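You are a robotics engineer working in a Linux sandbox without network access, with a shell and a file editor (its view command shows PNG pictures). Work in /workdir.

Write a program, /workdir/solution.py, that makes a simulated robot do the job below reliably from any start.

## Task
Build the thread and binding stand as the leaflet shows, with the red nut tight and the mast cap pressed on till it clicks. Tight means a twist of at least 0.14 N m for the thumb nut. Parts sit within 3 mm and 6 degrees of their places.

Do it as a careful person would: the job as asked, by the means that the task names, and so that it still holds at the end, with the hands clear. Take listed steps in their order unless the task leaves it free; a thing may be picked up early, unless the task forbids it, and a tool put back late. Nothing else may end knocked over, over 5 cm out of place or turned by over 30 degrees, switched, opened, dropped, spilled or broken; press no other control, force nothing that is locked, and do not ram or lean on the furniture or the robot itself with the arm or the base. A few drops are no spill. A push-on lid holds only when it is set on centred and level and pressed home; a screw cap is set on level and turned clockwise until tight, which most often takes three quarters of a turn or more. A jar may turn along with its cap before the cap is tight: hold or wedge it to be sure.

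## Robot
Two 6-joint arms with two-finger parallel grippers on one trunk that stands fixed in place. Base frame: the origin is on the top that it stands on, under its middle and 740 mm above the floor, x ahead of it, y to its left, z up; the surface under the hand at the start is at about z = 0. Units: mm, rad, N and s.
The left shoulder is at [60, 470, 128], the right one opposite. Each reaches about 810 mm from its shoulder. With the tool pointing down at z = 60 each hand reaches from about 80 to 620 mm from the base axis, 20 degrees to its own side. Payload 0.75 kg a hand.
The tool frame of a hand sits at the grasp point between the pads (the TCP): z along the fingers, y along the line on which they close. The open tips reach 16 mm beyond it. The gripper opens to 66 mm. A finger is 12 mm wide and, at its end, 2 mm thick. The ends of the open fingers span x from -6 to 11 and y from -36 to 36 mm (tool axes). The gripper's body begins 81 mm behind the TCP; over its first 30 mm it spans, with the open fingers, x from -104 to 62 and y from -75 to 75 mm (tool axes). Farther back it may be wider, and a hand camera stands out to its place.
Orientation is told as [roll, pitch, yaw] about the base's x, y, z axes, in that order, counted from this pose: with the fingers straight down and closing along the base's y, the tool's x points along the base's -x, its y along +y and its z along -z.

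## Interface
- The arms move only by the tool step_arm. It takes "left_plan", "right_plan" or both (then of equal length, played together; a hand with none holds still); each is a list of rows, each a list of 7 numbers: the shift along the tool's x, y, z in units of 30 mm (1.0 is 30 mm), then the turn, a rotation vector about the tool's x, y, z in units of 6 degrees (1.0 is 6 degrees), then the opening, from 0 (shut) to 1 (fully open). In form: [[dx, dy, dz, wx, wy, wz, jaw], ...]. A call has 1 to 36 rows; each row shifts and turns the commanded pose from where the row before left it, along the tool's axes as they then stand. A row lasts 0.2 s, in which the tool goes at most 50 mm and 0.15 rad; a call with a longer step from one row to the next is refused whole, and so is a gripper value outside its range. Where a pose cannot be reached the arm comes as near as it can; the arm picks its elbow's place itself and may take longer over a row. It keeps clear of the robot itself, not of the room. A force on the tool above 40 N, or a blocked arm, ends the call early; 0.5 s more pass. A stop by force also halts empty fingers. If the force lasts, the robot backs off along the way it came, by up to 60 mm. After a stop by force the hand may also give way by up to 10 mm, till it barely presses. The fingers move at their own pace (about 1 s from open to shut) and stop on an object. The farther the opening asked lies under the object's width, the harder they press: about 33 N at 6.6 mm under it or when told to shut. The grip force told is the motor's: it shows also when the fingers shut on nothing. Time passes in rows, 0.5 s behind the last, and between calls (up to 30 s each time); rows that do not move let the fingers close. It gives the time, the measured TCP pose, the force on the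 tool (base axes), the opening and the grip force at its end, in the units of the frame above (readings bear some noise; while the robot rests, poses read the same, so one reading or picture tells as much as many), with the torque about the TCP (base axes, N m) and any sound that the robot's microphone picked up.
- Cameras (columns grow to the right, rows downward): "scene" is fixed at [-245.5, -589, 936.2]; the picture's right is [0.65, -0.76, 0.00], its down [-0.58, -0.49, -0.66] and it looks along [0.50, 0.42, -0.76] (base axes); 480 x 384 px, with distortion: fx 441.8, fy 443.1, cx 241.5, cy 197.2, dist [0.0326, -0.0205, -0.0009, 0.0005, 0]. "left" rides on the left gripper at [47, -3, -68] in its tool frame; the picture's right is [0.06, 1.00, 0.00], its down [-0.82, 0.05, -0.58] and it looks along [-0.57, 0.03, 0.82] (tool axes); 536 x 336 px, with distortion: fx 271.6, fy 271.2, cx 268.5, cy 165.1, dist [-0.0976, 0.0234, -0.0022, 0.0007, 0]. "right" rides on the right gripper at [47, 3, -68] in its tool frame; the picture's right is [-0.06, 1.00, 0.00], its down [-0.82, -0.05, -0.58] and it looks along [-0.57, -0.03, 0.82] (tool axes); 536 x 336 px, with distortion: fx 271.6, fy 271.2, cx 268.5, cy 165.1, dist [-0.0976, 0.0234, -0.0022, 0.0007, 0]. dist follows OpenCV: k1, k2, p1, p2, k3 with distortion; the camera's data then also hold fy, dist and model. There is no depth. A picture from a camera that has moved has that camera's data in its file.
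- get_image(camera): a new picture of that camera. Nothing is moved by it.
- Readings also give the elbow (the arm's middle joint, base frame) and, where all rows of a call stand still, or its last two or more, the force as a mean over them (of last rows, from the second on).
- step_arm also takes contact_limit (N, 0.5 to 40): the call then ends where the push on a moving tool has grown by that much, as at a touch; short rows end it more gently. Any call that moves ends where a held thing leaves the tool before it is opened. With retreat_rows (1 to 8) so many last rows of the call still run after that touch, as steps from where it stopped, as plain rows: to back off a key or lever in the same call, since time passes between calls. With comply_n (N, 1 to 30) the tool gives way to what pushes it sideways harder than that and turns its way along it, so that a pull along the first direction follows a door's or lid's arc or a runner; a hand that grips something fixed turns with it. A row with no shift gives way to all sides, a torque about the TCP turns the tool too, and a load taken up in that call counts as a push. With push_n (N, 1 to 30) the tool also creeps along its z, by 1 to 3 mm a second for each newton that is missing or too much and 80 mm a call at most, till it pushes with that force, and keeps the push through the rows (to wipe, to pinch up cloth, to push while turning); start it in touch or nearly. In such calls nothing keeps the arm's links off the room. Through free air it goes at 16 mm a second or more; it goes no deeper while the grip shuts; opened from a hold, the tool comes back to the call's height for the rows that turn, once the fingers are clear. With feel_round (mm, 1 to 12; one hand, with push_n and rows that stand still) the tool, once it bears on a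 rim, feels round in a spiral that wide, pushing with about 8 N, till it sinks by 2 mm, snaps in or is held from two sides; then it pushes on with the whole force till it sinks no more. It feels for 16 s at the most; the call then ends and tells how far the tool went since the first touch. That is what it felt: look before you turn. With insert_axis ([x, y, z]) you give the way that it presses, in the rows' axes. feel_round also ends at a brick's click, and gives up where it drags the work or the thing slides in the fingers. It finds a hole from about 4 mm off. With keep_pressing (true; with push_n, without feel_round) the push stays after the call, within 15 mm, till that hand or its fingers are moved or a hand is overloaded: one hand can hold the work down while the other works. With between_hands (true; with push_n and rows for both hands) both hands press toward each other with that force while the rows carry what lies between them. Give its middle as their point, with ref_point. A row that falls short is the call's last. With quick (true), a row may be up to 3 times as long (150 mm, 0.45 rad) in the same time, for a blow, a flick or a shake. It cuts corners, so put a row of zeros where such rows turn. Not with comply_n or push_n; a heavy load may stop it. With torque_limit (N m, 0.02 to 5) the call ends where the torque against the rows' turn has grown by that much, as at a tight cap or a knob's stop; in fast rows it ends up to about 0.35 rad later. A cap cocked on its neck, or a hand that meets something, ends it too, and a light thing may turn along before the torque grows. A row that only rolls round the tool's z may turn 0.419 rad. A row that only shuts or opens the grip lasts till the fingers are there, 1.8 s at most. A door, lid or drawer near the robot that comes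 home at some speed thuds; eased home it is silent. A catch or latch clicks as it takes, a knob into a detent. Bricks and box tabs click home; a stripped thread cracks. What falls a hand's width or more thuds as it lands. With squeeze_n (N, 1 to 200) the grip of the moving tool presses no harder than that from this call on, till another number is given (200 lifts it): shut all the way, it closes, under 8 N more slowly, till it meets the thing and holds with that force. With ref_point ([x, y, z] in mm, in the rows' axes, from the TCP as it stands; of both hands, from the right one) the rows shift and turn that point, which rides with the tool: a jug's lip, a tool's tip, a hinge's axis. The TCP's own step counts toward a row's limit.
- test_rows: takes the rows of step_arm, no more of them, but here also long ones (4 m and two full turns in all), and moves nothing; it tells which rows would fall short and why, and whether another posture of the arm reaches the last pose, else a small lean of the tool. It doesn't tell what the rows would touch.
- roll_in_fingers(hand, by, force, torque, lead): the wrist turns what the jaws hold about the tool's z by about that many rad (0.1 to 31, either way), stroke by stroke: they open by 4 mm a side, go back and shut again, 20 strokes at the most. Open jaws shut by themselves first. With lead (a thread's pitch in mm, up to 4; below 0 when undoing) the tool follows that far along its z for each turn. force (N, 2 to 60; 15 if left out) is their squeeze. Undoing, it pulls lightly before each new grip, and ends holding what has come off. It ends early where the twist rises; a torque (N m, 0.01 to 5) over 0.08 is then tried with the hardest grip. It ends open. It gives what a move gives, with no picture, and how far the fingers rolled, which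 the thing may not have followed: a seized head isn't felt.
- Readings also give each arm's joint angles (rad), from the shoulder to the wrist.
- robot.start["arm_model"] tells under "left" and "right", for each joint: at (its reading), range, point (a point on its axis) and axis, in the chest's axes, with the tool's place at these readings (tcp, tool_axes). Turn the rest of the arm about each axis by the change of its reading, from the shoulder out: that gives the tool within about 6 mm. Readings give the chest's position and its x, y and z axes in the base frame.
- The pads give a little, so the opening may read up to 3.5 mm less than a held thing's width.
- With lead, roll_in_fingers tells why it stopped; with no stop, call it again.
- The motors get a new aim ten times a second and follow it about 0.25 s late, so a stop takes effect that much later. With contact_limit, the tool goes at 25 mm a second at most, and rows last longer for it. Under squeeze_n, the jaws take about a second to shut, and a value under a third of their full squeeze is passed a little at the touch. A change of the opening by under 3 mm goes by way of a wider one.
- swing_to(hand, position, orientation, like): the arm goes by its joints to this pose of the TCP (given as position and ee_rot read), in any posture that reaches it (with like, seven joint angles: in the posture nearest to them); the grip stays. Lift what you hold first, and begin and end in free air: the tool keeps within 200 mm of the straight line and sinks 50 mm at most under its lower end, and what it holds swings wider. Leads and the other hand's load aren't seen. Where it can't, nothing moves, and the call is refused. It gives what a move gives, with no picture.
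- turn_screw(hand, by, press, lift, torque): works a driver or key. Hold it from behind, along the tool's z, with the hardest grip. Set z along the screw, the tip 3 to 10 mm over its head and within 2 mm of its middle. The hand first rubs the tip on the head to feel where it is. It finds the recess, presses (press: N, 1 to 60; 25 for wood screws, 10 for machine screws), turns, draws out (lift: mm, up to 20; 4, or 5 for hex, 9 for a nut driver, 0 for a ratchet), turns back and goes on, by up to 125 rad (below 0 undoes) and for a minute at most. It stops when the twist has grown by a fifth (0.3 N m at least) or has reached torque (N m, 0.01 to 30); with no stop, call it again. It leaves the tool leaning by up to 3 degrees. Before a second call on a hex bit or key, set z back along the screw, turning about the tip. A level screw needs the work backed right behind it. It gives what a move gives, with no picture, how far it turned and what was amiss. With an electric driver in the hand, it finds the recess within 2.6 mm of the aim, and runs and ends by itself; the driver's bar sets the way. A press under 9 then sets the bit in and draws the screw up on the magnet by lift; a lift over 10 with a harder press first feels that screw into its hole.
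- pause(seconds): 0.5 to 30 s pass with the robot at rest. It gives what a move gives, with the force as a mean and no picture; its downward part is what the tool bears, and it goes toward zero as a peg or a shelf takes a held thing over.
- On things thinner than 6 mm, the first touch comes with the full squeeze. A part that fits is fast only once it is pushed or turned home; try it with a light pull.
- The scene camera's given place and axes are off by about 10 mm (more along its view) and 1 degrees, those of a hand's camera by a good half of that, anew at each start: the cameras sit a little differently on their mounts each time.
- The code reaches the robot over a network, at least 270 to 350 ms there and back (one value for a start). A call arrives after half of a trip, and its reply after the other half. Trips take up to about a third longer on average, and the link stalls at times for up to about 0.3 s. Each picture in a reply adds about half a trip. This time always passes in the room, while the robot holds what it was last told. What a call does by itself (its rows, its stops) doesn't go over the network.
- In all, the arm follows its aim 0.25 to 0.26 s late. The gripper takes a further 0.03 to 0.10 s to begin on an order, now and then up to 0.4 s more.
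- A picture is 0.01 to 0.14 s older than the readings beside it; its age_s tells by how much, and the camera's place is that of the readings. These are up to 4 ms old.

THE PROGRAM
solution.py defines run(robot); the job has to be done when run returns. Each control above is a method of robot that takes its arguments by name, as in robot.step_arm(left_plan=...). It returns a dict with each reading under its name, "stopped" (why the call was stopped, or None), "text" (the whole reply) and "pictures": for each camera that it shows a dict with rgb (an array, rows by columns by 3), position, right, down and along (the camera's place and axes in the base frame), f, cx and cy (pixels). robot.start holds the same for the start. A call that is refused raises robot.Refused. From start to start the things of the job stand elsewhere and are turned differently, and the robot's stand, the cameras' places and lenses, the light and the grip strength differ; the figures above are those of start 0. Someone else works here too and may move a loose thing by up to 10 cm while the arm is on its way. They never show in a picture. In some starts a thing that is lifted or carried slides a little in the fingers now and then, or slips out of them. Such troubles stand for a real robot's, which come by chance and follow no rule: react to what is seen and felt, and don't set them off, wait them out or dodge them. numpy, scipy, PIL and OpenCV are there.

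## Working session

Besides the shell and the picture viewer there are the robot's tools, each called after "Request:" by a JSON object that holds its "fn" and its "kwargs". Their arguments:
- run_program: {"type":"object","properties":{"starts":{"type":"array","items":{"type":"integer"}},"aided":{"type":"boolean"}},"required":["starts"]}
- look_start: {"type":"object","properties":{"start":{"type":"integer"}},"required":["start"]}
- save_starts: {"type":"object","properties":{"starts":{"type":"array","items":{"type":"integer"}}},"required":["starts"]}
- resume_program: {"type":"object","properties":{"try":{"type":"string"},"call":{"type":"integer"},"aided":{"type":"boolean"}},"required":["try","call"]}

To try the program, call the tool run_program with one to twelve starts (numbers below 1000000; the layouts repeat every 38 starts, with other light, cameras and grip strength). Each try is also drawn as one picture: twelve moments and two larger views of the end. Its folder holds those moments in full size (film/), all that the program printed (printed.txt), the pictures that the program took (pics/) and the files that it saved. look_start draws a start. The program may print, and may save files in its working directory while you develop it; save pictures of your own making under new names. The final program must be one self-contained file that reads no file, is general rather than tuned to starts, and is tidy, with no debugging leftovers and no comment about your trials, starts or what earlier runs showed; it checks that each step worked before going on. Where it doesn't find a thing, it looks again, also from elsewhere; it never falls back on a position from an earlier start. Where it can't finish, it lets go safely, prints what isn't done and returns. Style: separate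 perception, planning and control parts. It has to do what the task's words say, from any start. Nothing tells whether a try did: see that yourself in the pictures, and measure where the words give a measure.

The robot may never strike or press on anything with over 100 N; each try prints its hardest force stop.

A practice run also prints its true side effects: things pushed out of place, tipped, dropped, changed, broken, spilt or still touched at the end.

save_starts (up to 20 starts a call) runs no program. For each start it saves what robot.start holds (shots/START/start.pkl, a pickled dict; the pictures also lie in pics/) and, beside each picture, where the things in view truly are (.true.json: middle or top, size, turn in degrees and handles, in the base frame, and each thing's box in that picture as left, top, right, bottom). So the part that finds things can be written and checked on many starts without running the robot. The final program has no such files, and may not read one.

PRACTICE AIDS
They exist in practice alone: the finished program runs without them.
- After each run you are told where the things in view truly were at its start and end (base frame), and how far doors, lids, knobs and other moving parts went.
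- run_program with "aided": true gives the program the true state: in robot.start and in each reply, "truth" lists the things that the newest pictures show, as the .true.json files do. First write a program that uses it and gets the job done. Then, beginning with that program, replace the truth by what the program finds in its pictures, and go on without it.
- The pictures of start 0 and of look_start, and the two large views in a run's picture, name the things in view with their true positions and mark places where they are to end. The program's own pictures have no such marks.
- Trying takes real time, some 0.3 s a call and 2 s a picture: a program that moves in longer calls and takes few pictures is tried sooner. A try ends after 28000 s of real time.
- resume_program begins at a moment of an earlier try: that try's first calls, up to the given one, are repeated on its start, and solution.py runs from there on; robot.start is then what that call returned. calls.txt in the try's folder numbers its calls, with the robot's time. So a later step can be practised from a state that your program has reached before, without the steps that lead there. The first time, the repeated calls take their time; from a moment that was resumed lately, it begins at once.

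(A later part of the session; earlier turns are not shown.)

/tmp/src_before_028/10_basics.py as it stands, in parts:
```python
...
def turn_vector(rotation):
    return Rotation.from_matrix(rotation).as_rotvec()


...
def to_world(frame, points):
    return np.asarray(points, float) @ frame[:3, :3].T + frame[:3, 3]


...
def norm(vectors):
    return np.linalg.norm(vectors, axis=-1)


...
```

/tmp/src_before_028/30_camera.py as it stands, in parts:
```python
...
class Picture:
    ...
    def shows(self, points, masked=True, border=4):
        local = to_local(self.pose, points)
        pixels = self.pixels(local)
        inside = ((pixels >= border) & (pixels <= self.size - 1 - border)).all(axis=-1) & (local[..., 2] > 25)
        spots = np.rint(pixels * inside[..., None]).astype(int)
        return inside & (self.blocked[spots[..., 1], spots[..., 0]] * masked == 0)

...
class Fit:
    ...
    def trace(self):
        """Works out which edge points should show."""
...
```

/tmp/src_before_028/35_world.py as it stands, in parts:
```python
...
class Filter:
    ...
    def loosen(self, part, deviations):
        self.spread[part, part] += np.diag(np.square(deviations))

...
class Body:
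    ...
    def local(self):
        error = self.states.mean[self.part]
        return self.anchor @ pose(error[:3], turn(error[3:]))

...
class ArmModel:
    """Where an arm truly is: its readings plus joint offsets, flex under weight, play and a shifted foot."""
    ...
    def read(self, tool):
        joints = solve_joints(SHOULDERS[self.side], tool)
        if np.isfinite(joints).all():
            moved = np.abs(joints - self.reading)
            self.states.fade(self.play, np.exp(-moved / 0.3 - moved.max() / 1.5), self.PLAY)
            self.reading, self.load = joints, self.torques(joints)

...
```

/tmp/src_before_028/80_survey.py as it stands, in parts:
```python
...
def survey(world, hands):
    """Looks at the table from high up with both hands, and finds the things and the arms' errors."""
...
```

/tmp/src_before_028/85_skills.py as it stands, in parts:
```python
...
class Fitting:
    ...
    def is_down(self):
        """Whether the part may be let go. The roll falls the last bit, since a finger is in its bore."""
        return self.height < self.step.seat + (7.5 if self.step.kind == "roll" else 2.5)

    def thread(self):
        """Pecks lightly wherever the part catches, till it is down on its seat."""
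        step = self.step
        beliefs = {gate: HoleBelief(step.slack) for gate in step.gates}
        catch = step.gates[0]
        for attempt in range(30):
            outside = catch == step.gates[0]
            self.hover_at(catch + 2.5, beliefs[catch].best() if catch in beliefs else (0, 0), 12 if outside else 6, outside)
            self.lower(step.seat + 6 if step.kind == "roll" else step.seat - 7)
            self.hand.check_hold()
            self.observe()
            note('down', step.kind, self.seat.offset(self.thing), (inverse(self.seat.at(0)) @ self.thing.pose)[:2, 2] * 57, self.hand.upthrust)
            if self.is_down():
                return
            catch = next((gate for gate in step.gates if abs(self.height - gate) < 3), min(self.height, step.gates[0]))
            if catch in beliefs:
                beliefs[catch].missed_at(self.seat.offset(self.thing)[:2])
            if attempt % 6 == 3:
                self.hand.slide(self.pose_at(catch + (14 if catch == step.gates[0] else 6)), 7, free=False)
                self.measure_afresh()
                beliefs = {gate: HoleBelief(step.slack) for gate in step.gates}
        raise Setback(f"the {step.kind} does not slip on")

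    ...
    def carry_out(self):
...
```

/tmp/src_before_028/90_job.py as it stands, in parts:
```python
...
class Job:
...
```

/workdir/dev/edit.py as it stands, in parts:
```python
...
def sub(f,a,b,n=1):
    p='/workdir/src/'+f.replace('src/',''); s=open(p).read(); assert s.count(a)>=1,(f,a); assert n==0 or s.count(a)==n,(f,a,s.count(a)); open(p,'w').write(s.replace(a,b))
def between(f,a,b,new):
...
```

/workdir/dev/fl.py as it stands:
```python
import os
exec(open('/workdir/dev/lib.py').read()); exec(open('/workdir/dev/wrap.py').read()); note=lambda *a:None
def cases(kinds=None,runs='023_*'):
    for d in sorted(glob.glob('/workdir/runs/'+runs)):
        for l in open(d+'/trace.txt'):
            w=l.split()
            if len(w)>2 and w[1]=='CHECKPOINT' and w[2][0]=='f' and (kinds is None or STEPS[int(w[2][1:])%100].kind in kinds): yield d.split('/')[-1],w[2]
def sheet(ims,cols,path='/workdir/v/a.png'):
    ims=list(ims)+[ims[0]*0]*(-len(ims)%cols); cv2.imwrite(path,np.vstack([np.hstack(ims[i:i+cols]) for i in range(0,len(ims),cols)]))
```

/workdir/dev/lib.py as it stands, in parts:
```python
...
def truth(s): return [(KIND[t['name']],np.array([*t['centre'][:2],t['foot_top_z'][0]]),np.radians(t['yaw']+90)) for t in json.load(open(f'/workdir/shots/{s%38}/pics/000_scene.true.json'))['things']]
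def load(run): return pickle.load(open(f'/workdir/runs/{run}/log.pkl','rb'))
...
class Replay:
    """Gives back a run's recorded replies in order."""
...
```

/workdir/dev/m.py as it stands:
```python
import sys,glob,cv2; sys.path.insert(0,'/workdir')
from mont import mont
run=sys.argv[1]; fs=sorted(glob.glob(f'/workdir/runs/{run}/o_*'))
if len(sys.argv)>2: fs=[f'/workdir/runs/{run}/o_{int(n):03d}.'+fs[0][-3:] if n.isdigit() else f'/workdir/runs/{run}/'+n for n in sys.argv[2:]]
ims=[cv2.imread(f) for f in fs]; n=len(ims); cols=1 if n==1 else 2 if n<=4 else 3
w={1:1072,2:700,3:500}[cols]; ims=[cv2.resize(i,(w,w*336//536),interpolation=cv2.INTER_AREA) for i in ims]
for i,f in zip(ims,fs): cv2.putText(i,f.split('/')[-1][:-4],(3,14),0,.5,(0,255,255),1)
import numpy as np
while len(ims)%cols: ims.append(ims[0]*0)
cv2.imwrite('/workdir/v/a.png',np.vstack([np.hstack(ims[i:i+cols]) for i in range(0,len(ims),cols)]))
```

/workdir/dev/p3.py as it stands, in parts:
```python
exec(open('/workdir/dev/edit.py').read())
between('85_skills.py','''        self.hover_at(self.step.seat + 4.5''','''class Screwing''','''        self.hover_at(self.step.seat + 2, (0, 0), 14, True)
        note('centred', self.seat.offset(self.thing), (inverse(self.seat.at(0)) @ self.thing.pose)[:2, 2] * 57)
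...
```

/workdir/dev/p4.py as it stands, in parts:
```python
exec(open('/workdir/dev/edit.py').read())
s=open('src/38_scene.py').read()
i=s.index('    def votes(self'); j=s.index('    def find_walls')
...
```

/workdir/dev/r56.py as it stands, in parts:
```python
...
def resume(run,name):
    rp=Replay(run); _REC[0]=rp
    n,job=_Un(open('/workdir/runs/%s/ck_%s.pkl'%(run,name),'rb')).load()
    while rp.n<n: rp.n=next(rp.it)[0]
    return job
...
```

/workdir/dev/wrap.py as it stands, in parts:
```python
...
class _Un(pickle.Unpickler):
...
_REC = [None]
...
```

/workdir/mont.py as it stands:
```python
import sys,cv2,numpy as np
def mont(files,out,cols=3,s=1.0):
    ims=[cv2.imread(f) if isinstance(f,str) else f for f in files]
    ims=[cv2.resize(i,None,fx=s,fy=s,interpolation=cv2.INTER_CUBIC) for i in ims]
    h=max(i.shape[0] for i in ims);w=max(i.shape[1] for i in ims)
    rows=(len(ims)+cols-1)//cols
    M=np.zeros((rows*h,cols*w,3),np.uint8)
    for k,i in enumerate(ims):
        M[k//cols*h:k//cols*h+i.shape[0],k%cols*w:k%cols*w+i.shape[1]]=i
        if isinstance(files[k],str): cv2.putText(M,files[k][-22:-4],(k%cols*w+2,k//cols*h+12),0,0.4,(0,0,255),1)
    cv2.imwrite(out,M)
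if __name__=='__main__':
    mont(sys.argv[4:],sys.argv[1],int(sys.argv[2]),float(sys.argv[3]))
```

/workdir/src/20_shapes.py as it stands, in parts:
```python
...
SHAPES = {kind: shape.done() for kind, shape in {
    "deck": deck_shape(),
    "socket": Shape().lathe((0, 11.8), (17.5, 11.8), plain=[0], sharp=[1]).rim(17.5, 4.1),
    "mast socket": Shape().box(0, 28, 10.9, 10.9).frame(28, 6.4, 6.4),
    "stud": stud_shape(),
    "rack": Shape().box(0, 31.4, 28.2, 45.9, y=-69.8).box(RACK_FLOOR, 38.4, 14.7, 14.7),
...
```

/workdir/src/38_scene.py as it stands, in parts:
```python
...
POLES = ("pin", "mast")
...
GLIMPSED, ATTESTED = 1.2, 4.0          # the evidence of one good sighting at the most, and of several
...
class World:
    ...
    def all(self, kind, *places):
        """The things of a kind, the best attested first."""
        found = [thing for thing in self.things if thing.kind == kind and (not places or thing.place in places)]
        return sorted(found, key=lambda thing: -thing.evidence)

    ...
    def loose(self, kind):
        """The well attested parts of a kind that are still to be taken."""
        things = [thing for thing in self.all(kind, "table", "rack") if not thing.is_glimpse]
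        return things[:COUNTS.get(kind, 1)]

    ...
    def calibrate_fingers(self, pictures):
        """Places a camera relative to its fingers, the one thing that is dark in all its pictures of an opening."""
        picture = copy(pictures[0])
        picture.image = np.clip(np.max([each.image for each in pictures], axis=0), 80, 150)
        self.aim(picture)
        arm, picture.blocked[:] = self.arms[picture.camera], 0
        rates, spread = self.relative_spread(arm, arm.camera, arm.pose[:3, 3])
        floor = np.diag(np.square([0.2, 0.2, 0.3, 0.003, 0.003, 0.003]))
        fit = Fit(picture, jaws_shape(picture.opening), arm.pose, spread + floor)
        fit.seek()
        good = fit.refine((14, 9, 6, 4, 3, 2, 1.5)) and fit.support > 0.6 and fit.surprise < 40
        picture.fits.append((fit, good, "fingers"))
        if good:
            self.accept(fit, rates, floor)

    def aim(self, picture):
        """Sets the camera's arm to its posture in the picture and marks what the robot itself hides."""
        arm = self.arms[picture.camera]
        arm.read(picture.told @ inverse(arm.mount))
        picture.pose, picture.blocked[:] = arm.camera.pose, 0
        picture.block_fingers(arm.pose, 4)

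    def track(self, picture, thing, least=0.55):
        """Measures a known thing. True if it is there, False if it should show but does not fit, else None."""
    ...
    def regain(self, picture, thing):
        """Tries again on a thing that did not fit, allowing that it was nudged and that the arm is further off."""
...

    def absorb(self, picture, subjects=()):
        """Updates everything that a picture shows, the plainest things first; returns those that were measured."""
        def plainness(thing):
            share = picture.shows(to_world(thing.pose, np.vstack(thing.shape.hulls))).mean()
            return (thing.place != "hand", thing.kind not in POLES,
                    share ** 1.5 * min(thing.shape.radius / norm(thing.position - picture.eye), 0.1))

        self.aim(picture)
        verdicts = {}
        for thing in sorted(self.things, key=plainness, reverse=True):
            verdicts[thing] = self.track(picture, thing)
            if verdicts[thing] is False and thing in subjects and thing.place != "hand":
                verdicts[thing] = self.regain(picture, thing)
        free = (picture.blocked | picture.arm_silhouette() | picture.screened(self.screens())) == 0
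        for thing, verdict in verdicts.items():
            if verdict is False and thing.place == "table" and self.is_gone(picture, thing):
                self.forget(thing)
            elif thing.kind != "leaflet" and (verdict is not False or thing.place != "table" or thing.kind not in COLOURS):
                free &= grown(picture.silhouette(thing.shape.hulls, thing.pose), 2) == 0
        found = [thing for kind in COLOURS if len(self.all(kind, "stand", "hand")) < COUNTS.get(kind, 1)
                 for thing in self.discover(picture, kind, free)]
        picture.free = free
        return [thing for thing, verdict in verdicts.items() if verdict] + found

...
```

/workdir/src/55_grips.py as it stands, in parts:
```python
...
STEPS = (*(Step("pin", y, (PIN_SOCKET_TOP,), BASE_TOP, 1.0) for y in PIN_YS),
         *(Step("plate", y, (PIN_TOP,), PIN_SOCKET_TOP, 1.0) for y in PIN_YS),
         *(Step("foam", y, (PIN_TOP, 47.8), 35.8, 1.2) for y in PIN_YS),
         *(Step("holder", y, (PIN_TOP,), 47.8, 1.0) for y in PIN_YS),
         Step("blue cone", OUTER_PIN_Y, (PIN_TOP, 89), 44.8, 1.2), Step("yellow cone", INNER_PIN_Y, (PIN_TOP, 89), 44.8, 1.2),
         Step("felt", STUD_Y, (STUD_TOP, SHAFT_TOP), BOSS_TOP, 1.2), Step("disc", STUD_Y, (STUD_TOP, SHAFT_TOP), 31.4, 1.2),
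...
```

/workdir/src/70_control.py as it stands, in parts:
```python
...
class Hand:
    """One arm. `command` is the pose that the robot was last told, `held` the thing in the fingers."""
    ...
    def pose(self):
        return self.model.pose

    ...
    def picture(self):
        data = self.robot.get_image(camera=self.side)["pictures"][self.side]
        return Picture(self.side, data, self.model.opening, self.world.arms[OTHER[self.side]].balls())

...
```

View /workdir/v/a.png

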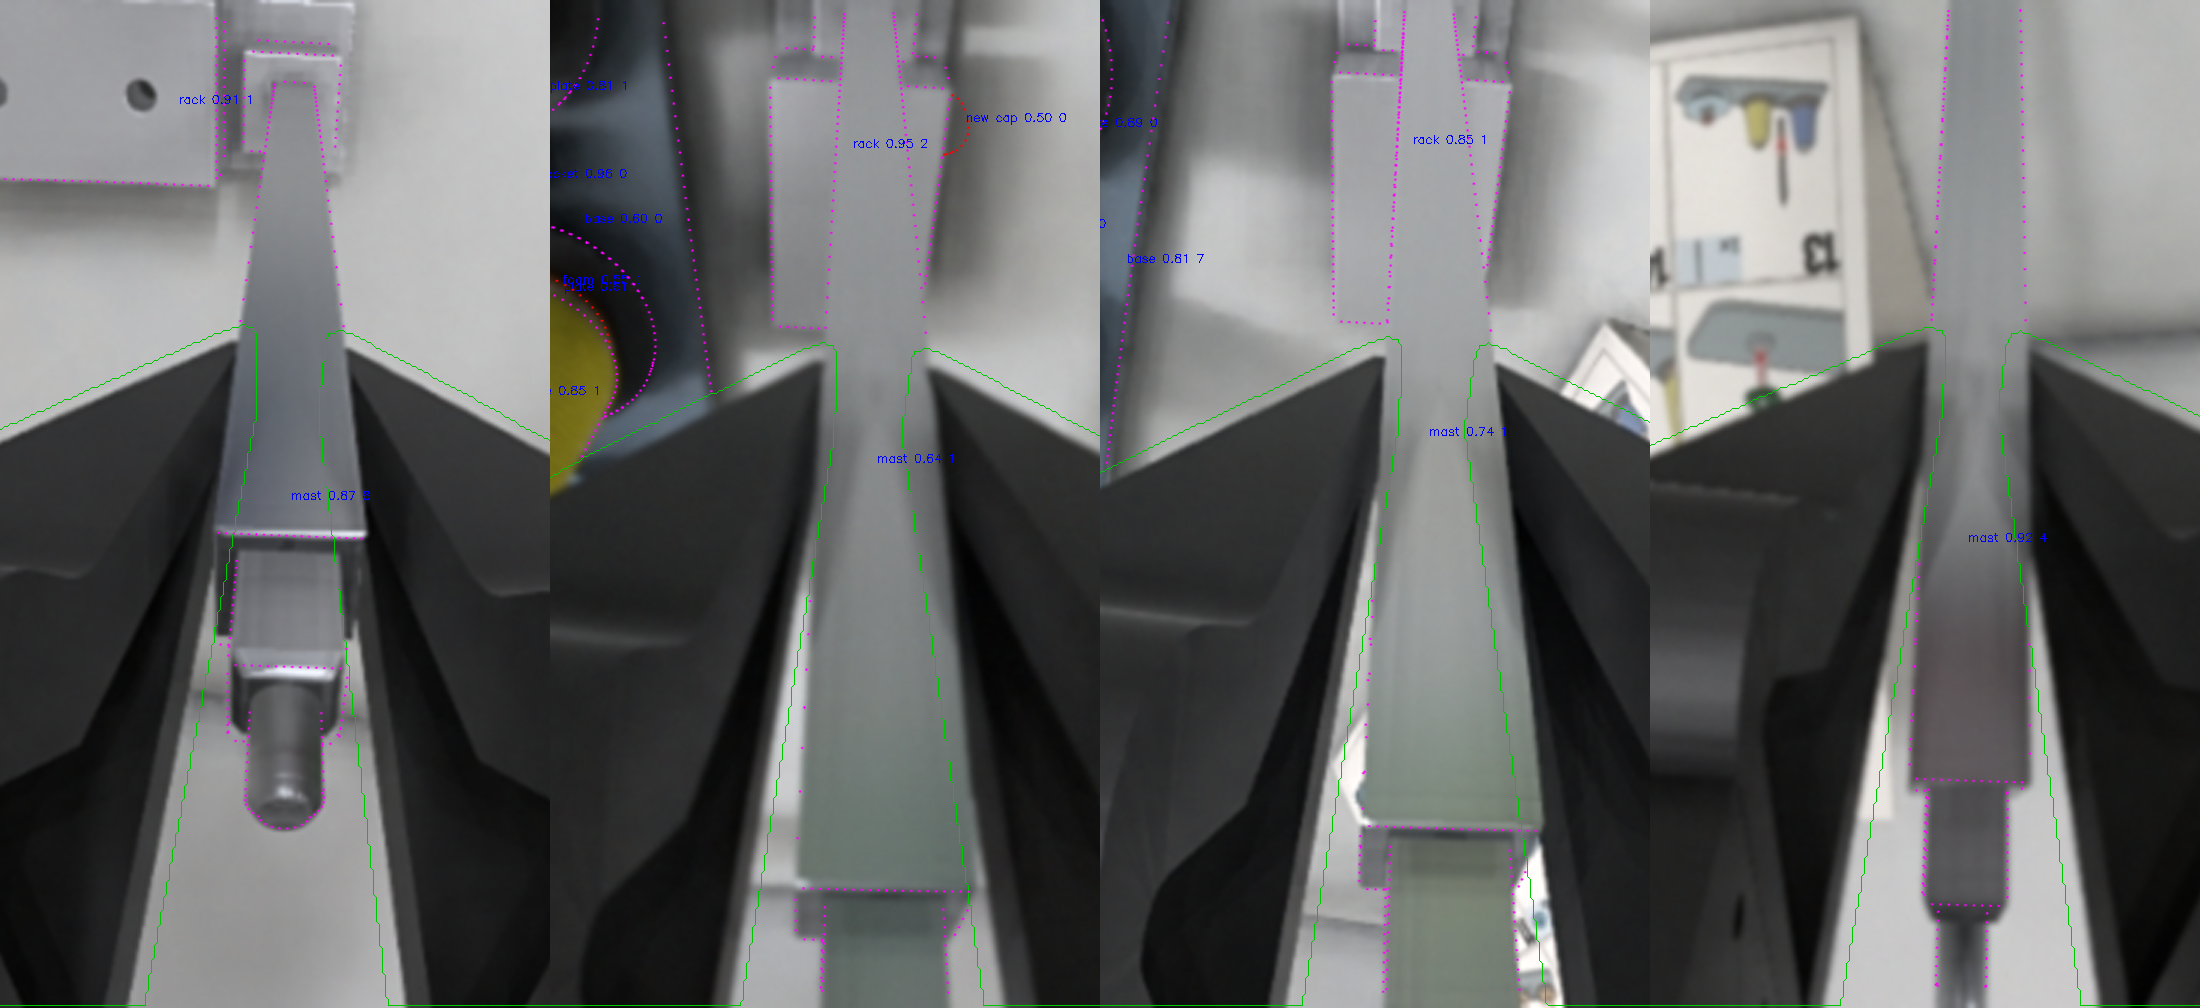

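```bash
cd /workdir && cat > /tmp/e.py <<'EOF'
import os; os.chdir('/workdir/src')
def rep(f,a,b):
    s=open(f).read(); assert s.count(a)==1,(f,a,s.count(a)); open(f,'w').write(s.replace(a,b))
rep('85_skills.py','''        """Pecks lightly wherever the part catches, till it is down on its seat."""''','''        """Pecks lightly wherever the part catches, till it is down on its seat. One that keeps jamming
        where there is nothing to catch on is left to find its own way down."""''')
rep('85_skills.py','''        catch = step.gates[0]
        for attempt''','''        catch, jams = step.gates[0], 0
        for attempt''')
rep('85_skills.py','''            if self.is_down():
                return
            catch = next((gate for gate in step.gates if abs(self.height - gate) < 3), min(self.height, step.gates[0]))
''','''            catch = next((gate for gate in step.gates if abs(self.height - gate) < 3), min(self.height, step.gates[0]))
            jams += catch not in beliefs
            if self.is_down() or jams > 5:
                return
''')
EOF
python /tmp/e.py; awk '$1>=140 && $1<=262' runs/027_start53/trace.txt | grep -v "   move" | cut -c1-190
```

```text
148    look right 15 failed [] [] pin [26.8   0.   50.47] [-30.12   0.26]
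148 down pin [ 0.11 -0.36 15.37] [ 0.73 -1.07] 8.5
151    look right 16 failed [] []
151 placed pin 1 True [ 0.06 -0.03 15.02] [0.05 0.  ]
151 CHECKPOINT 2 cpu 95.77
151 ===== 2 plate
151 carry left -1.615 [527.79 226.13  -0.01] 21.0 0.0 False
155    look left 2 failed [] []
157    look left 2 failed [] []
161    look left 2 failed [] [] plate [ 4.4   0.14 20.27] [ 0.67 -0.3 ]
163    look left 6 failed ['rack'] [] plate [ 4.4   0.12 20.23] [ 0.76 -0.34]
166    look right 9 failed ['plate', 'foam', 'rack', 'mast socket', 'socket', 'guide', 'collar'] ['new foam', 'new collar', 'new plate'] plate [ 5.21  0.21 14.15] [ 0.05 -0.53]
166 lined [-0.71 -0.28 18.46] [ 0.11 -0.66] 1
168    look right 11 failed ['collar'] [] plate [ 4.04  0.21 20.26] [0.33 0.11]
168 lined [-0.31 -0.96 10.75] [ 0.68 -0.54] 2
183    look right 8 failed [] [] plate [ 4.01  0.27 20.32] [0.23 0.49]
183 down plate [ 0.5  -0.75 33.33] [0.35 0.11] 10.1
186    look right 9 failed ['mast'] []
186 placed plate 1 True [ 0.22 -0.04 33.81] [0.73 0.64]
186 CHECKPOINT 3 cpu 108.288
186 ===== 3 plate
198 stray plate [297.1   97.32  33.5 ] (True, array([ 76.5 , 310.27,   7.55]), array([-0.01,  0.01,  1.  ]))
206 carry left -2.668 [ 76.44 309.99  -0.  ] 22.327 9.948 False
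211    look left 1 failed [] []
213    look left 1 failed [] []
217    look left 1 failed [] [] plate [ 4.01  0.25 20.86] [-9.99  0.01]
219    look left 7 failed [] [] plate [ 4.2   0.25 20.73] [-10.03   0.02]
222    look right 13 failed ['collar'] [] plate [ 4.35  0.22 20.5 ] [-9.8   0.13]
222 lined [-1.87 -0.07 10.16] [ 0.13 -0.02] 2
224    look right 9 failed ['guide', 'plate', 'mast socket', 'holder', 'foam', 'socket', 'base', 'rack'] ['new holder'] plate [ 3.49  0.21 16.36] [-11.51   0.31]
224 lined [-2.39 -0.23 12.91] [ 1.24 -1.53] 2
240    look right 10 failed ['plate', 'mast socket', 'foam', 'rack'] [] plate [ 3.61  0.28 16.26] [-11.19  -0.19]
240 down plate [ 0.68  0.96 37.68] [-0.65  0.1 ] 8.2
244    look right 10 failed ['plate', 'mast socket', 'foam', 'rack'] [] plate [ 3.53  0.31 16.21] [-11.78  -0.41]
244 down plate [ 1.35  0.27 37.49] [ 0.08 -0.17] 11.7
248    look right 10 failed ['plate', 'mast socket', 'foam', 'rack', 'pin'] [] plate [ 3.45  0.31 16.38] [-12.02  -0.47]
248 down plate [ 8.11 -3.7  36.78] [1.59 0.99] 13.5
252    look right 10 failed ['guide', 'plate', 'mast socket', 'foam', 'rack'] [] plate [ 3.35  0.33 16.37] [-11.95  -0.45]
252 down plate [ 1.11  1.76 37.38] [0.13 0.4 ] 11.3
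255    look right 10 failed ['guide', 'plate', 'mast socket', 'foam', 'rack'] [] plate [ 3.44  0.22 15.9 ] [-12.39  -0.32]
257    look right 11 failed ['collar'] ['new collar'] plate [ 4.36  0.12 20.11] [-10.47   1.18]
```

```bash
cd /workdir && for s in 52 56; do echo; echo $s; grep -A140 "===== 9 " runs/027_start$s/trace.txt | awk '/===== 10/{exit}1' | grep -E "carry|lined|down|centred|placed|SETBACK|TEXT" | cut -c1-150; done; python dev/m.py 027_start53 166 168 224 240 248 257
```

```text
52
384 carry left -1.292 [368.52 483.19  -0.  ] 101.827 9.948 False
399 lined [ 1.03  0.3  12.97] [-0.07  1.37] 4
401 lined [ 0.54  2.95 15.82] [ 1.36 -1.47] 4
423 down yellow cone [ 3.47 -3.3  45.93] [-0.43  0.48] 12.9
425 centred [ 0.99  0.17 45.98] [-0.34  0.2 ]
435 placed yellow cone 4 True [-0.97  1.85 45.34] [ 0.64 -0.56]
435 SETBACK the yellow cone is not home
435 carry left -1.381 [337.11  23.62  45.28] 101.827 9.948 False
446 lined [ -1.24   1.41 -69.37] [1.12 0.84] 2
448 lined [ -0.78   1.99 -69.57] [0.74 0.27] 2
454 centred [-0.21 -0.08 45.92] [ 0.05 -0.14]
460 placed yellow cone 2 True [-0.35  0.06 45.12] [ 0.3  -0.27]

56
414 carry left -2.277 [372.14 365.27   0.  ] 102.923 29.845 False
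429 lined [ 1.18 -1.76 15.23] [-0.4   0.69] 4
431 lined [ 1.25 -1.25 17.3 ] [-0.8   1.07] 4
453 down yellow cone [-1.83 -3.67 46.22] [ 1.24 -0.38] 11.3
457 centred [ 0.56  0.66 48.16] [0.   0.11]
466 placed yellow cone 4 True [ 1.52  1.35 45.  ] [0.52 1.03]
466 SETBACK the yellow cone is not home
466 carry right -1.256 [338.65 -75.58  45.03] 101.827 9.948 False
477 lined [  0.64   3.35 -69.01] [ 0.27 -0.38] 2
479 lined [  1.38   1.58 -69.15] [-0.13  0.77] 2
485 centred [ 0.84 -0.21 45.85] [0.01 0.  ]
490 placed yellow cone 2 True [ 0.66  0.1  45.38] [0.9  0.08]
```

View /workdir/v/a.png

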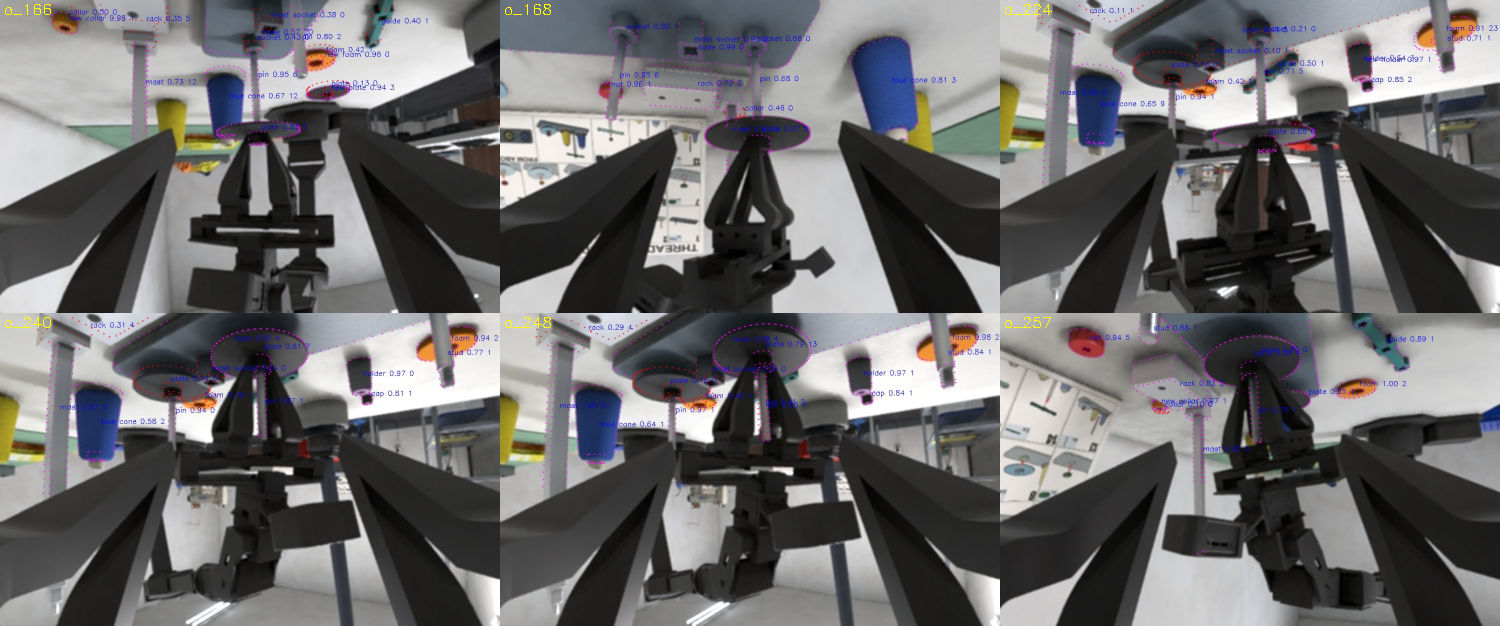

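```bash
cd /workdir && cat > /tmp/t.py <<'EOF'
import re,glob,numpy as np,collections
for d in sorted(glob.glob('/workdir/runs/02[47]_*/trace.txt')):
    n=0;bad=[]
    for l in open(d):
        m=re.match(r'(\d+)\s+look (\w+) (\d+) failed (\[.*?\])',l)
        if not m: continue
        n+=1; f=eval(m[4]); s=int(m[3])
        if len(f)>=3 and len(f)>0.3*s: bad.append((m[1],m[2][0],s,len(f)))
    print(d.split('/')[-2],n,bad)
EOF
python /tmp/t.py | cut -c1-260
```

```text
024_start10 66 []
024_start13 63 []
024_start2 115 []
024_start23 14 []
024_start25 65 []
024_start26 92 [('197', 'l', 7, 4), ('372', 'l', 4, 3)]
024_start31 48 []
024_start32 57 []
024_start33 84 []
024_start35 56 []
024_start36 58 []
024_start4 57 []
027_start50 156 [('277', 'r', 9, 5)]
027_start51 204 []
027_start52 171 [('59', 'r', 9, 6)]
027_start53 181 [('166', 'r', 9, 7), ('224', 'r', 9, 8), ('240', 'r', 10, 4), ('244', 'r', 10, 4), ('248', 'r', 10, 5), ('252', 'r', 10, 5), ('255', 'r', 10, 5), ('281', 'l', 8, 3), ('442', 'l', 7, 3), ('445', 'r', 9, 3), ('704', 'l', 4, 6)]
027_start54 162 []
027_start55 163 [('134', 'r', 9, 6), ('781', 'r', 7, 3)]
027_start56 149 []
027_start57 162 [('383', 'l', 1, 3)]
027_start58 165 [('384', 'r', 7, 5)]
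027_start59 155 [('57', 'r', 10, 4), ('59', 'r', 9, 5)]
027_start60 158 []
027_start61 163 [('734', 'r', 8, 3)]
```

```bash
cd /workdir && export OMP_NUM_THREADS=1 OPENBLAS_NUM_THREADS=1 && mkdir -p /tmp/cases && cat > dev/cap.py <<'EOF'
__name__='x'
exec(open('/workdir/dev/r56.py').read())
import re,copy as cp
class Done(Exception): pass
def capture(run,ns):
    cks=[(int(l.split()[0]),l.split()[2]) for l in open('/workdir/runs/%s/trace.txt'%run) if ' CHECKPOINT ' in l]
    for name in sorted({[c for n0,c in cks if n0<n][-1] for n in ns},key=int):
        job=resume(run,name); rp=_REC[0]
        def look(self,*subjects):
            p=self.picture()
            if rp.n in ns:
                f=open('/tmp/cases/%s_%d.pkl'%(run,rp.n),'wb'); P=pickle.Pickler(f)
                class Q(pickle.Pickler):
                    def persistent_id(s,o):
                        if isinstance(o,Shape): return next((k for k,v in SHAPES.items() if v is o),None)
                Q(f).dump((self.world,p,subjects)); f.close(); print(run,rp.n,flush=True)
                if rp.n==max(ns): raise Done
            return self.world.absorb(p,subjects)
        Hand.look=look
        try: job.carry_out(STEPS[int(name)])
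        except Done: pass
        except AssertionError as e: print('diverged',run,name,e)
m=sys.modules.setdefault('sol',types.ModuleType('sol'))
for k,v in list(globals().items()):
    if isinstance(v,type) and k[0]!='_' and v.__qualname__==k and v.__module__ in ('x','__main__','builtins'): v.__module__='sol'; setattr(m,k,v)
C={'027_start50':[277],'027_start52':[59],'027_start53':[166,224,281,442,445,704],'027_start55':[134,781],'027_start57':[383],'027_start58':[384],'027_start59':[57,59],'027_start61':[734]}
for run,ns in C.items(): capture(run,ns)
EOF
time python dev/cap.py
```

```text
027_start50 277
027_start52 59
027_start53 166
027_start53 224
diverged 027_start53 3 (255, 'get_image', 'swing_to')
027_start53 281
027_start53 442
027_start53 445
027_start53 704
027_start55 134
027_start55 781
027_start57 383
027_start58 384
027_start59 57
027_start59 59
027_start61 734
real	2m15.072s
user	2m5.605s
sys	0m8.697s
```

```bash
cd /workdir && export OMP_NUM_THREADS=1 OPENBLAS_NUM_THREADS=1 && cat > /tmp/e.py <<'EOF'
import os; os.chdir('/workdir/src')
def rep(f,a,b):
    s=open(f).read(); assert s.count(a)==1,(f,a,s.count(a)); open(f,'w').write(s.replace(a,b))
rep('38_scene.py','''    def absorb(self, picture, subjects=()):
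        """Updates everything that a picture shows, the plainest things first; returns those that were measured."""
''','''    def track_all(self, picture, things, subjects, leeway):
        """Measures things in turn, with more leeway for the arm's play; returns the verdict on each."""
        self.states.loosen(self.arms[picture.camera].play, leeway * ArmModel.PLAY)
        verdicts = {}
        for thing in things:
            verdicts[thing] = self.track(picture, thing)
            if verdicts[thing] is False and thing in subjects and thing.place != "hand":
                verdicts[thing] = self.regain(picture, thing)
        return verdicts

    def memento(self):
        return self.states.mean.copy(), self.states.spread.copy(), [(thing.anchor, thing.evidence) for thing in self.things]

    def recall(self, memento):
        self.states.mean, self.states.spread = memento[0].copy(), memento[1].copy()
        for thing, (thing.anchor, thing.evidence) in zip(self.things, memento[2]):
            pass

    def match_up(self, picture, subjects):
        """Measures all known things, the plainest first. If many do not fit, the first ones may have
        misled the rest, so others are tried in the lead."""
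''')
rep('38_scene.py','''        self.aim(picture)
        verdicts = {}
        for thing in sorted(self.things, key=plainness, reverse=True):
            verdicts[thing] = self.track(picture, thing)
            if verdicts[thing] is False and thing in subjects and thing.place != "hand":
                verdicts[thing] = self.regain(picture, thing)
        free =''','''        order, before = sorted(self.things, key=plainness, reverse=True), self.memento()
        verdicts = self.track_all(picture, order, subjects, 0)
        best = self.memento()
        for lead in [thing for thing in order if verdicts[thing] is False][:4]:
            misfits = sum(verdict is False for verdict in verdicts.values())
            if misfits < 3:
                break
            self.recall(before)
            other = self.track_all(picture, [lead, *(thing for thing in order if thing is not lead)], subjects, 2)
            note('   retry', lead.kind, misfits, sum(verdict is False for verdict in other.values()), sum(map(bool, verdicts.values())), sum(map(bool, other.values())))
            if sum(map(bool, other.values())) > sum(map(bool, verdicts.values())) + 1:
                verdicts, best = other, self.memento()
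        self.recall(best)
        return verdicts

    def absorb(self, picture, subjects=()):
        """Updates everything that a picture shows; returns the things that were measured."""
        self.aim(picture)
        verdicts = self.match_up(picture, subjects)
        picture.pose = self.arms[picture.camera].camera.pose
        free =''')
EOF
python /tmp/e.py; cat > /tmp/t.py <<'EOF'
exec(open('/workdir/dev/fl.py').read())
note=print
for f in sorted(glob.glob('/tmp/cases/*.pkl')):
    w,p,sub=_Un(open(f,'rb')).load(); print(f); t=time.time()
    w.aim(p); c0=p.pose.copy(); seen=w.absorb(p,sub)
    print('  ->',len(seen),[(t.kind,t.local[:3,3]) for t in w.things if t.place=='hand'],'cam moved',p.pose[:3,3]-c0[:3,3],turn_vector(c0[:3,:3].T@p.pose[:3,:3])*57,round(time.time()-t,1))
EOF
python /tmp/t.py
```

```text
/tmp/cases/027_start50_277.pkl
   retry plate 5 0 8 13
  -> 13 [('holder', array([ 7.85, -0.08, 30.72]))] cam moved [-0.16  0.41 -0.2 ] [ 0.08  0.03 -0.01] 2.2
/tmp/cases/027_start52_59.pkl
   retry rack 5 1 8 12
  -> 12 [('pin', array([ 5.65, -0.57, 51.07]))] cam moved [-1.02  1.13 -0.27] [-0.   -0.12  0.23] 2.0
/tmp/cases/027_start53_166.pkl
   retry plate 7 0 6 13
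  -> 13 [('plate', array([ 4.4 ,  0.12, 20.24]))] cam moved [ 0.83 -0.88 -0.52] [ 0.1  -0.04  0.1 ] 1.9
/tmp/cases/027_start53_224.pkl
   retry guide 8 0 8 15
  -> 15 [('plate', array([ 4.36,  0.23, 20.59]))] cam moved [ 0.19 -0.51 -1.48] [ 0.21 -0.07  0.27] 5.3
/tmp/cases/027_start53_281.pkl
   retry holder 3 6 8 5
   retry rack 3 2 8 9
   retry collar 3 3 8 8
  -> 8 [('foam', array([ 3.27,  0.16, 16.59]))] cam moved [ 0.17 -0.24  0.02] [-0.06 -0.12 -0.03] 4.5
/tmp/cases/027_start53_442.pkl
   retry plate 3 3 7 7
   retry collar 3 5 7 3
   retry mast 3 3 7 7
  -> 7 [('blue cone', array([ 3.75,  0.  , 99.44]))] cam moved [-0.32 -0.51  0.06] [-0.11 -0.09 -0.03] 14.7
/tmp/cases/027_start53_445.pkl
   retry plate 3 0 9 12
  -> 12 [('blue cone', array([  4.6 ,   1.87, 101.06]))] cam moved [-0.56  0.12 -0.51] [0.02 0.17 0.02] 2.4
/tmp/cases/027_start53_704.pkl
   retry collar 6 3 4 7
   retry mast socket 3 2 7 7
   retry foam 3 4 7 6
   retry base 3 8 7 3
  -> 7 [] cam moved [ 0.39 -1.99  0.95] [0.09 0.33 0.16] 3.9
/tmp/cases/027_start55_134.pkl
   retry plate 6 0 7 13
  -> 13 [('plate', array([ 3.09,  0.16, 20.9 ]))] cam moved [ 0.6  -0.8   0.26] [ 0.07 -0.28 -0.03] 1.8
/tmp/cases/027_start55_781.pkl
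   retry foam 3 2 7 8
   retry plate 3 1 7 9
  -> 9 [] cam moved [ 1.48 -0.16  0.86] [ 0.27 -0.23 -0.32] 2.7
/tmp/cases/027_start57_383.pkl
  -> 1 [] cam moved [ 0.42 -0.48  0.47] [-0.22  0.01 -0.12] 1.1
/tmp/cases/027_start58_384.pkl
   retry plate 5 0 7 12
  -> 12 [('blue cone', array([17.7 , -1.04, 99.59]))] cam moved [ 0.04 -0.53 -0.12] [ 0.16 -0.02 -0.05] 2.2
/tmp/cases/027_start59_57.pkl
   retry plate 3 0 9 12
  -> 12 [('pin', array([16.55,  0.45, 64.5 ]))] cam moved [-1.36  1.3  -0.96] [ 0.1   0.15 -0.26] 1.9
/tmp/cases/027_start59_59.pkl
   retry mast socket 4 0 8 12
  -> 12 [('pin', array([16.64,  0.26, 64.58]))] cam moved [-1.13  0.17 -2.  ] [0.21 0.27 0.12] 1.8
/tmp/cases/027_start61_734.pkl
   retry blue cone 3 3 7 7
   retry yellow cone 3 1 7 9
  -> 9 [('mast', array([ 61.24,  -1.98, 174.1 ]))] cam moved [ 0.52  0.52 -0.04] [ 0.04 -0.43  0.01] 3.0
```

```bash
cd /workdir && export OMP_NUM_THREADS=1 OPENBLAS_NUM_THREADS=1 && cat > /tmp/e.py <<'EOF'
import os; os.chdir('/workdir/src')
s=open('38_scene.py').read()
a=s.index("    def memento(self):"); b=s.index("    def absorb(self")
s=s[:a]+'''    def memento(self):
        return self.states.mean.copy(), self.states.spread.copy(), [(thing.anchor, thing.evidence) for thing in self.things]

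    def recall(self, mean, spread, details):
        self.states.mean, self.states.spread = mean.copy(), spread.copy()
        for thing, detail in zip(self.things, details):
            thing.anchor, thing.evidence = detail

    def match_up(self, picture, subjects):
        """Measures all known things, the plainest first. If several do not fit, the first ones may have
        misled the rest, so the misfits are tried in the lead."""
        def plainness(thing):
            share = picture.shows(to_world(thing.pose, np.vstack(thing.shape.hulls))).mean()
            return (thing.place != "hand", thing.kind not in POLES,
                    share ** 1.5 * min(thing.shape.radius / norm(thing.position - picture.eye), 0.1))

        order, before = sorted(self.things, key=plainness, reverse=True), self.memento()
        certain = [thing for thing in order if thing.place != "table" or thing.evidence >= ATTESTED]
        verdicts, best = self.track_all(picture, order, subjects, 0), self.memento()
        for lead in [thing for thing in certain if verdicts[thing] is False][:4]:
            if sum(verdicts[thing] is False for thing in certain) < 3:
                break
            self.recall(*before)
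            others = self.track_all(picture, [lead, *(thing for thing in order if thing is not lead)], subjects, 2)
            note('   retry', lead.kind, sum(map(bool, verdicts.values())), sum(map(bool, others.values())))
            if sum(map(bool, others.values())) > sum(map(bool, verdicts.values())) + 1:
                verdicts, best = others, self.memento()
        self.recall(*best)
        picture.pose = self.arms[picture.camera].camera.pose
        return verdicts

'''+s[b:]
s=s.replace('''        verdicts = self.match_up(picture, subjects)
        picture.pose = self.arms[picture.camera].camera.pose
''','''        verdicts = self.match_up(picture, subjects)
''')
open('38_scene.py','w').write(s)
EOF
python /tmp/e.py; python /tmp/t.py | grep -c retry; cat dev/sl.py; cat > /tmp/t2.py <<'EOF'
exec(open('/workdir/dev/fl.py').read())
import re
for run in sys.argv[1:]:
    R=[]; note=lambda *a:R.append(a[1:]) if 'retry' in a[0] else None
    rp=Replay(run); job=Job(rp); t=time.time(); survey(job.world,list(job.hands.values())); w=job.world
    old=_Un(open('/workdir/runs/%s/ck_0.pkl'%run,'rb')).load()[1].world
    worst=[]
    for th in old.things:
        d=min([norm(o.position-th.position) for o in w.all(th.kind)],default=999)
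        if d>1.0: worst.append((th.kind,round(d,1),round(th.evidence,1)))
    print(run,round(time.time()-t),len(old.things),len(w.things),np.round(w.walls),np.round(old.walls),worst,len(R),[r for r in R if r[2]>r[1]+1],flush=True)
EOF
(python /tmp/t2.py 027_start50 027_start52 027_start54 027_start56 027_start58 027_start60 > /tmp/a.txt 2>&1 & python /tmp/t2.py 027_start51 027_start53 027_start55 027_start57 027_start59 027_start61 > /tmp/b.txt 2>&1; wait); cat /tmp/a.txt /tmp/b.txt | cut -c1-330
```

```text
14
exec(open('/workdir/dev/fl.py').read())
def surveyed(run):
    """world after the survey, with the survey's pictures aimed"""
    job=restore(run,'0'); w=job.world; pics=[]
    for n,nm,k,r in calls(run):
        if n>42: break
        if 'left_opening' in r and 'right_opening' in r and nm!='get_image': last=r
        if nm=='get_image':
            h=k['camera']; pics.append(Picture(h,r['pictures'][h],last[h+'_opening'],arm_at(last,OTHER[h])))
    return w,pics
027_start50 71 22 22 [ 804. -734.] [ 804. -734.] [] 0 []
027_start52 65 22 22 [ 810. -687.] [ 810. -688.] [] 0 []
027_start54 70 22 18 [ 764. -742.] [ 764. -741.] [('rack', 999, np.float64(11.8)), ('mast', 999, np.float64(3.4)), ('pin', 999, np.float64(5.1)), ('pin', 999, np.float64(4.7))] 0 []
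027_start56 60 22 22 [ 800. -788.] [ 800. -792.] [('yellow cone', np.float64(1.0), np.float64(18.3)), ('rack', np.float64(1.2), np.float64(10.4)), ('mast', np.float64(1.1), np.float64(3.8))] 0 []
027_start58 65 22 22 [ 800. -792.] [ 800. -792.] [] 0 []
027_start60 58 22 22 [ 796. -801.] [ 792. -797.] [] 0 []
027_start51 61 22 22 [ 806. -584.] [ 806. -588.] [] 0 []
027_start53 67 22 22 [ 760. -739.] [ 760. -739.] [] 0 []
027_start55 71 22 22 [ 816. -688.] [ 816. -688.] [] 0 []
027_start57 56 22 22 [ 799. -747.] [ 803. -747.] [('pin', np.float64(1.4), np.float64(5.4)), ('pin', np.float64(2.2), np.float64(4.3))] 0 []
027_start59 67 22 18 [ 799. -688.] [ 798. -688.] [('rack', 999, np.float64(9.7)), ('mast', 999, np.float64(2.9)), ('pin', 999, np.float64(3.2)), ('pin', 999, np.float64(4.6))] 0 []
027_start61 66 22 18 [ 799. -744.] [ 798. -744.] [('base', np.float64(1.1), np.float64(26.4)), ('guide', np.float64(1.1), np.float64(26.8)), ('collar', np.float64(1.1), np.float64(29.1)), ('foam', np.float64(1.2), np.float64(28.1)), ('nut', np.float64(1.0), np.float64(16.7)), ('holder', np.float64(1.1), np.float64(29.9)), ('hold
```

```bash
cd /workdir && grep -n "def find_leaflet" src/38_scene.py && sed -n '/def find_leaflet/,$p' src/38_scene.py; sed -n '/def outline/,/^OUTER/p' src/20_shapes.py
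```

```text
406:    def find_leaflet(self, pictures):
    def find_leaflet(self, pictures):
        """The leaflet is the board that is covered in fine print."""
        merit_of = {}
        for picture in pictures:
            paper = cv2.morphologyEx(picture.shades[..., 2], cv2.MORPH_CLOSE, np.ones((9, 9)))
            marks = np.uint8((paper > -0.2) & (paper - picture.shades[..., 2] > 0.08) & picture.free)
            printed = cv2.morphologyEx(cv2.morphologyEx(marks, cv2.MORPH_CLOSE, np.ones((21, 21))), cv2.MORPH_OPEN, np.ones((11, 11)))
            merit_of[picture] = (1.6 * printed - 0.6) * picture.free
        points = np.array([(0, y, z) for y in np.linspace(-195, 195, 9) for z in np.linspace(20, 280, 5)])
        margin = np.array([(-10, y, -15) for y in np.linspace(-195, 195, 9)]
                          + [(0, y, z) for y in (-225, 225) for z in np.linspace(20, 280, 4)])
        best = np.array([(TABLE[0][1] + 300) / 2, 0.0, 0.0])
        for reach, step in (((250, 600, 0.0), (20, 20, 1)), ((20, 20, 0.12), (5, 5, 0.04))):
            grid = best + np.stack(np.meshgrid(*(np.arange(-r, r + s / 2, s) for r, s in zip(reach, step))), -1).reshape(-1, 3)
            frames = pose(grid * (1, 1, 0), about(2, grid[:, 2]) @ about(1, LEAFLET_LEAN))
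            score = votes(pictures, merit_of, points, frames) - votes(pictures, merit_of, margin, frames) / 2
            best = grid[score.argmax()]
        if score.max() > 0.3:
            self.add("leaflet", None, frames[score.argmax()], np.zeros(6))

    def find_rack(self, pictures):
        """The grey poles that stand in the rack hint at its pose, and the edges of the whole tell which hint is right."""
        merit_of = {}
        for picture in pictures:
            shades = picture.shades
            ridge = cv2.morphologyEx(np.maximum(shades[..., 2], -0.8), cv2.MORPH_BLACKHAT, np.ones((21, 21), np.uint8))
            grey = (norm(shades[..., :2]) < 0.06) & (shades[..., 2] > -0.8)
            merit_of[picture] = (np.clip(ridge * 10 - 0.7, -0.7, 1) * grey - 0.7 * ~grey) * (picture.blocked == 0)
        whole = reduce(lambda shape, pole: shape.join(SHAPES[pole[0]], 0, pole[1], RACK_FLOOR), self.racked,
                       Shape().join(SHAPES["rack"], 0, 0, 0)).done()
        points = np.vstack([np.linspace((0, y, 48), (0, y, 0.9 * SHAPES[kind].high[2]), 8) for kind, y in self.racked])
        grid = np.stack(np.meshgrid(np.arange(150, TABLE[0][1] - 100, 5), np.arange(-400, 560, 5), [0]), -1).reshape(-1, 3)
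        spots = grid[np.argsort(-votes(pictures, merit_of, points[:8], pose(grid)))[:150]]
        frames = pose(spots[:, None], about(2, np.arange(0, 2 * np.pi, 0.06))).reshape(-1, 4, 4)
        frames = frames[np.argsort(-votes(pictures, merit_of, points[::2], frames))]
        options = []
        while len(frames) and len(options) < 30 and not any(match > 0.5 for match, _ in options):
            near = [picture for picture in pictures if picture.shows(to_world(frames[0], whole.hulls[0])).any()]
            near.sort(key=lambda picture: norm(picture.eye - frames[0, :3, 3]))
            options.append(fit_to_all(near[:8], whole, frames[0], [5, 5, 0.1, 1e-3, 1e-3, 0.06], self.blockers()))
            frames = frames[(norm(frames[:, :3, 3] - frames[0, :3, 3]) > 9) | (norm(frames[:, :3, 0] - frames[0, :3, 0]) > 0.25)]
        self.options = options
        match, frame = max(options, key=lambda option: option[0])
        if match > 0.42:
            frame = pose(frame[:3, 3] * (1, 1, 0), about(2, yaw_of(frame)))
            self.add("rack", None, frame, [2, 2, 0.02, 1e-4, 1e-4, 0.03]).evidence = ATTESTED
            for kind, y in self.racked:
                self.add_to_rack(kind, y)

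    def add_to_rack(self, kind, y):
        slack = [0.2, 0.2, 0.05, 0.008, 0.008, 0.02 if kind == "mast" else 1e-5]
        self.add(kind, self.one("rack"), pose((0, y, RACK_FLOOR)), slack, "rack")

    def find_in_rack(self, kind, pictures):
        """A pole that slips out of the fingers may drop back into its hole."""
        for y in [hole[1] for hole in RACKED if hole[0] == kind and hole not in self.racked]:
            frame = self.one("rack").pose @ pose((0, y, RACK_FLOOR))
            match = fit_to_all(pictures, SHAPES[kind], frame, [1, 1, 0.1, 0.015, 0.015, 0.02], self.blockers())[0]
            note('in rack', kind, y, match)
            if match > 0.4 and self.misses(kind):
                self.racked = sorted([*self.racked, (kind, y)])
                self.add_to_rack(kind, y)
    def outline(self, eye, pitch):
        """Edge points seen from the eye, about pitch rad apart, and their directions."""
        samples = [np.zeros((0, 3))]
        for i, (edge, (style, first, last, _)) in enumerate(zip(self.edges, self.styles)):
            sight = eye - (edge[:3] + edge[4:7]) / 2
            distance = math.sqrt(sight @ sight)
            if style == RIM:
                count = int(np.clip(edge[3] * (last - first) / distance / pitch, 4, 120))
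                angles = first + (np.arange(count) + 0.5) / count * (last - first)
                samples.append(np.c_[np.full(count, i), np.zeros(count), angles])
                continue
            along = edge[4:7] - edge[:3]
            length = math.sqrt(max(along @ along - (along @ sight / distance) ** 2, 0))
            count = int(min(length / distance / pitch, 80))
            angles = [0.0]
            if style == FLANK:
                sight = eye - edge[:3]
                cosine = (edge[3] + (edge[7] - edge[3]) / along[2] * sight[2]) / (norm(sight[:2]) + 1e-9)
                angles = [math.atan2(sight[1], sight[0]) + side * math.acos(cosine)
                          for side in (-1, 1) if abs(cosine) < 0.95]
            for angle in angles if count > 1 else ():
                samples.append(np.c_[np.full(count - 1, i), np.arange(1, count) / count, np.full(count - 1, angle)])
        index, share, angle = np.vstack(samples).T
        edges, styles = self.edges[index.astype(int)], self.styles[index.astype(int)]

        def point(share, angle):
            middle = edges[:, :4] + share[:, None] * (edges[:, 4:] - edges[:, :4])
            return middle[:, :3] + middle[:, 3:] * np.c_[np.cos(angle), np.sin(angle), 0 * angle]

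        points, on_rim = point(share, angle), styles[:, 0] == RIM
        directions = point(share + 1e-3 * ~on_rim, angle + 1e-3 * on_rim) - points
        shown = ~self.hides(points, eye) & ~((styles[:, 3] > 0) & self.hides(points, eye, span=(-1.0, 0.0)))
        return points[shown], directions[shown] / norm(directions[shown])[:, None]


OUTER_PIN_Y, MAST_Y, INNER_PIN_Y, STUD_Y = 144.7, 82.7, 20.7, -122.4
```

```bash
cd /workdir && export OMP_NUM_THREADS=1 OPENBLAS_NUM_THREADS=1 && sed -i 's/picture.shows(to_world(frames\[0\], whole.hulls\[0\])).any()\]/picture.shows(to_world(frames[0], [(0, -48, RACK_FLOOR)]))[0]]/' src/38_scene.py && sed -i 's/picture.shows(to_world(frames\[0\], \[(0, -48, RACK_FLOOR)\]))\[0\]\]/picture.shows(to_world(frames[0], [SHAPES["rack"].centre]))[0]]/' src/38_scene.py && grep -n 'SHAPES\["rack"\].centre' src/38_scene.py && cat > /tmp/t2.py <<'EOF'
exec(open('/workdir/dev/fl.py').read())
import re
for run in sys.argv[1:]:
    rp=Replay(run); job=Job(rp); t=time.time()
    try: survey(job.world,list(job.hands.values()))
    except Exception as e: print(run,repr(e)); continue
    w=job.world; s=int(run.split('start')[1]); T=truth(s)
    errs=[(k,round(float(min([norm((o.position-p)[:2]) for o in w.loose(k)],default=999)))) for k,p,_ in T]
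    print(run,round(time.time()-t),len(w.things),np.round(w.walls),'rack',[round(o[0],2) for o in w.options][:12],[e for e in errs if e[0] in POLES],[e for e in errs if e[1]>15],flush=True)
EOF
ls -d runs/02[1-7]_* | sed 's#runs/##' | while read r; do [ -f runs/$r/calls.pkl ] && echo $r; done | grep -E "^027|^026|^024|^023" | awk -F'start' '!s[$2]++' > /tmp/list; wc -l /tmp/list; (python /tmp/t2.py $(awk 'NR%2' /tmp/list) > /tmp/a.txt 2>&1 & python /tmp/t2.py $(awk 'NR%2==0' /tmp/list) > /tmp/b.txt 2>&1; wait); cat /tmp/a.txt /tmp/b.txt | cut -c1-230
```

```text
443:            near = [picture for picture in pictures if picture.shows(to_world(frames[0], [SHAPES["rack"].centre]))[0]]
38 /tmp/list
Still running in the background as job /tmp/bash_jobs.1000/34cb88d18d7c (pid 20416).
```

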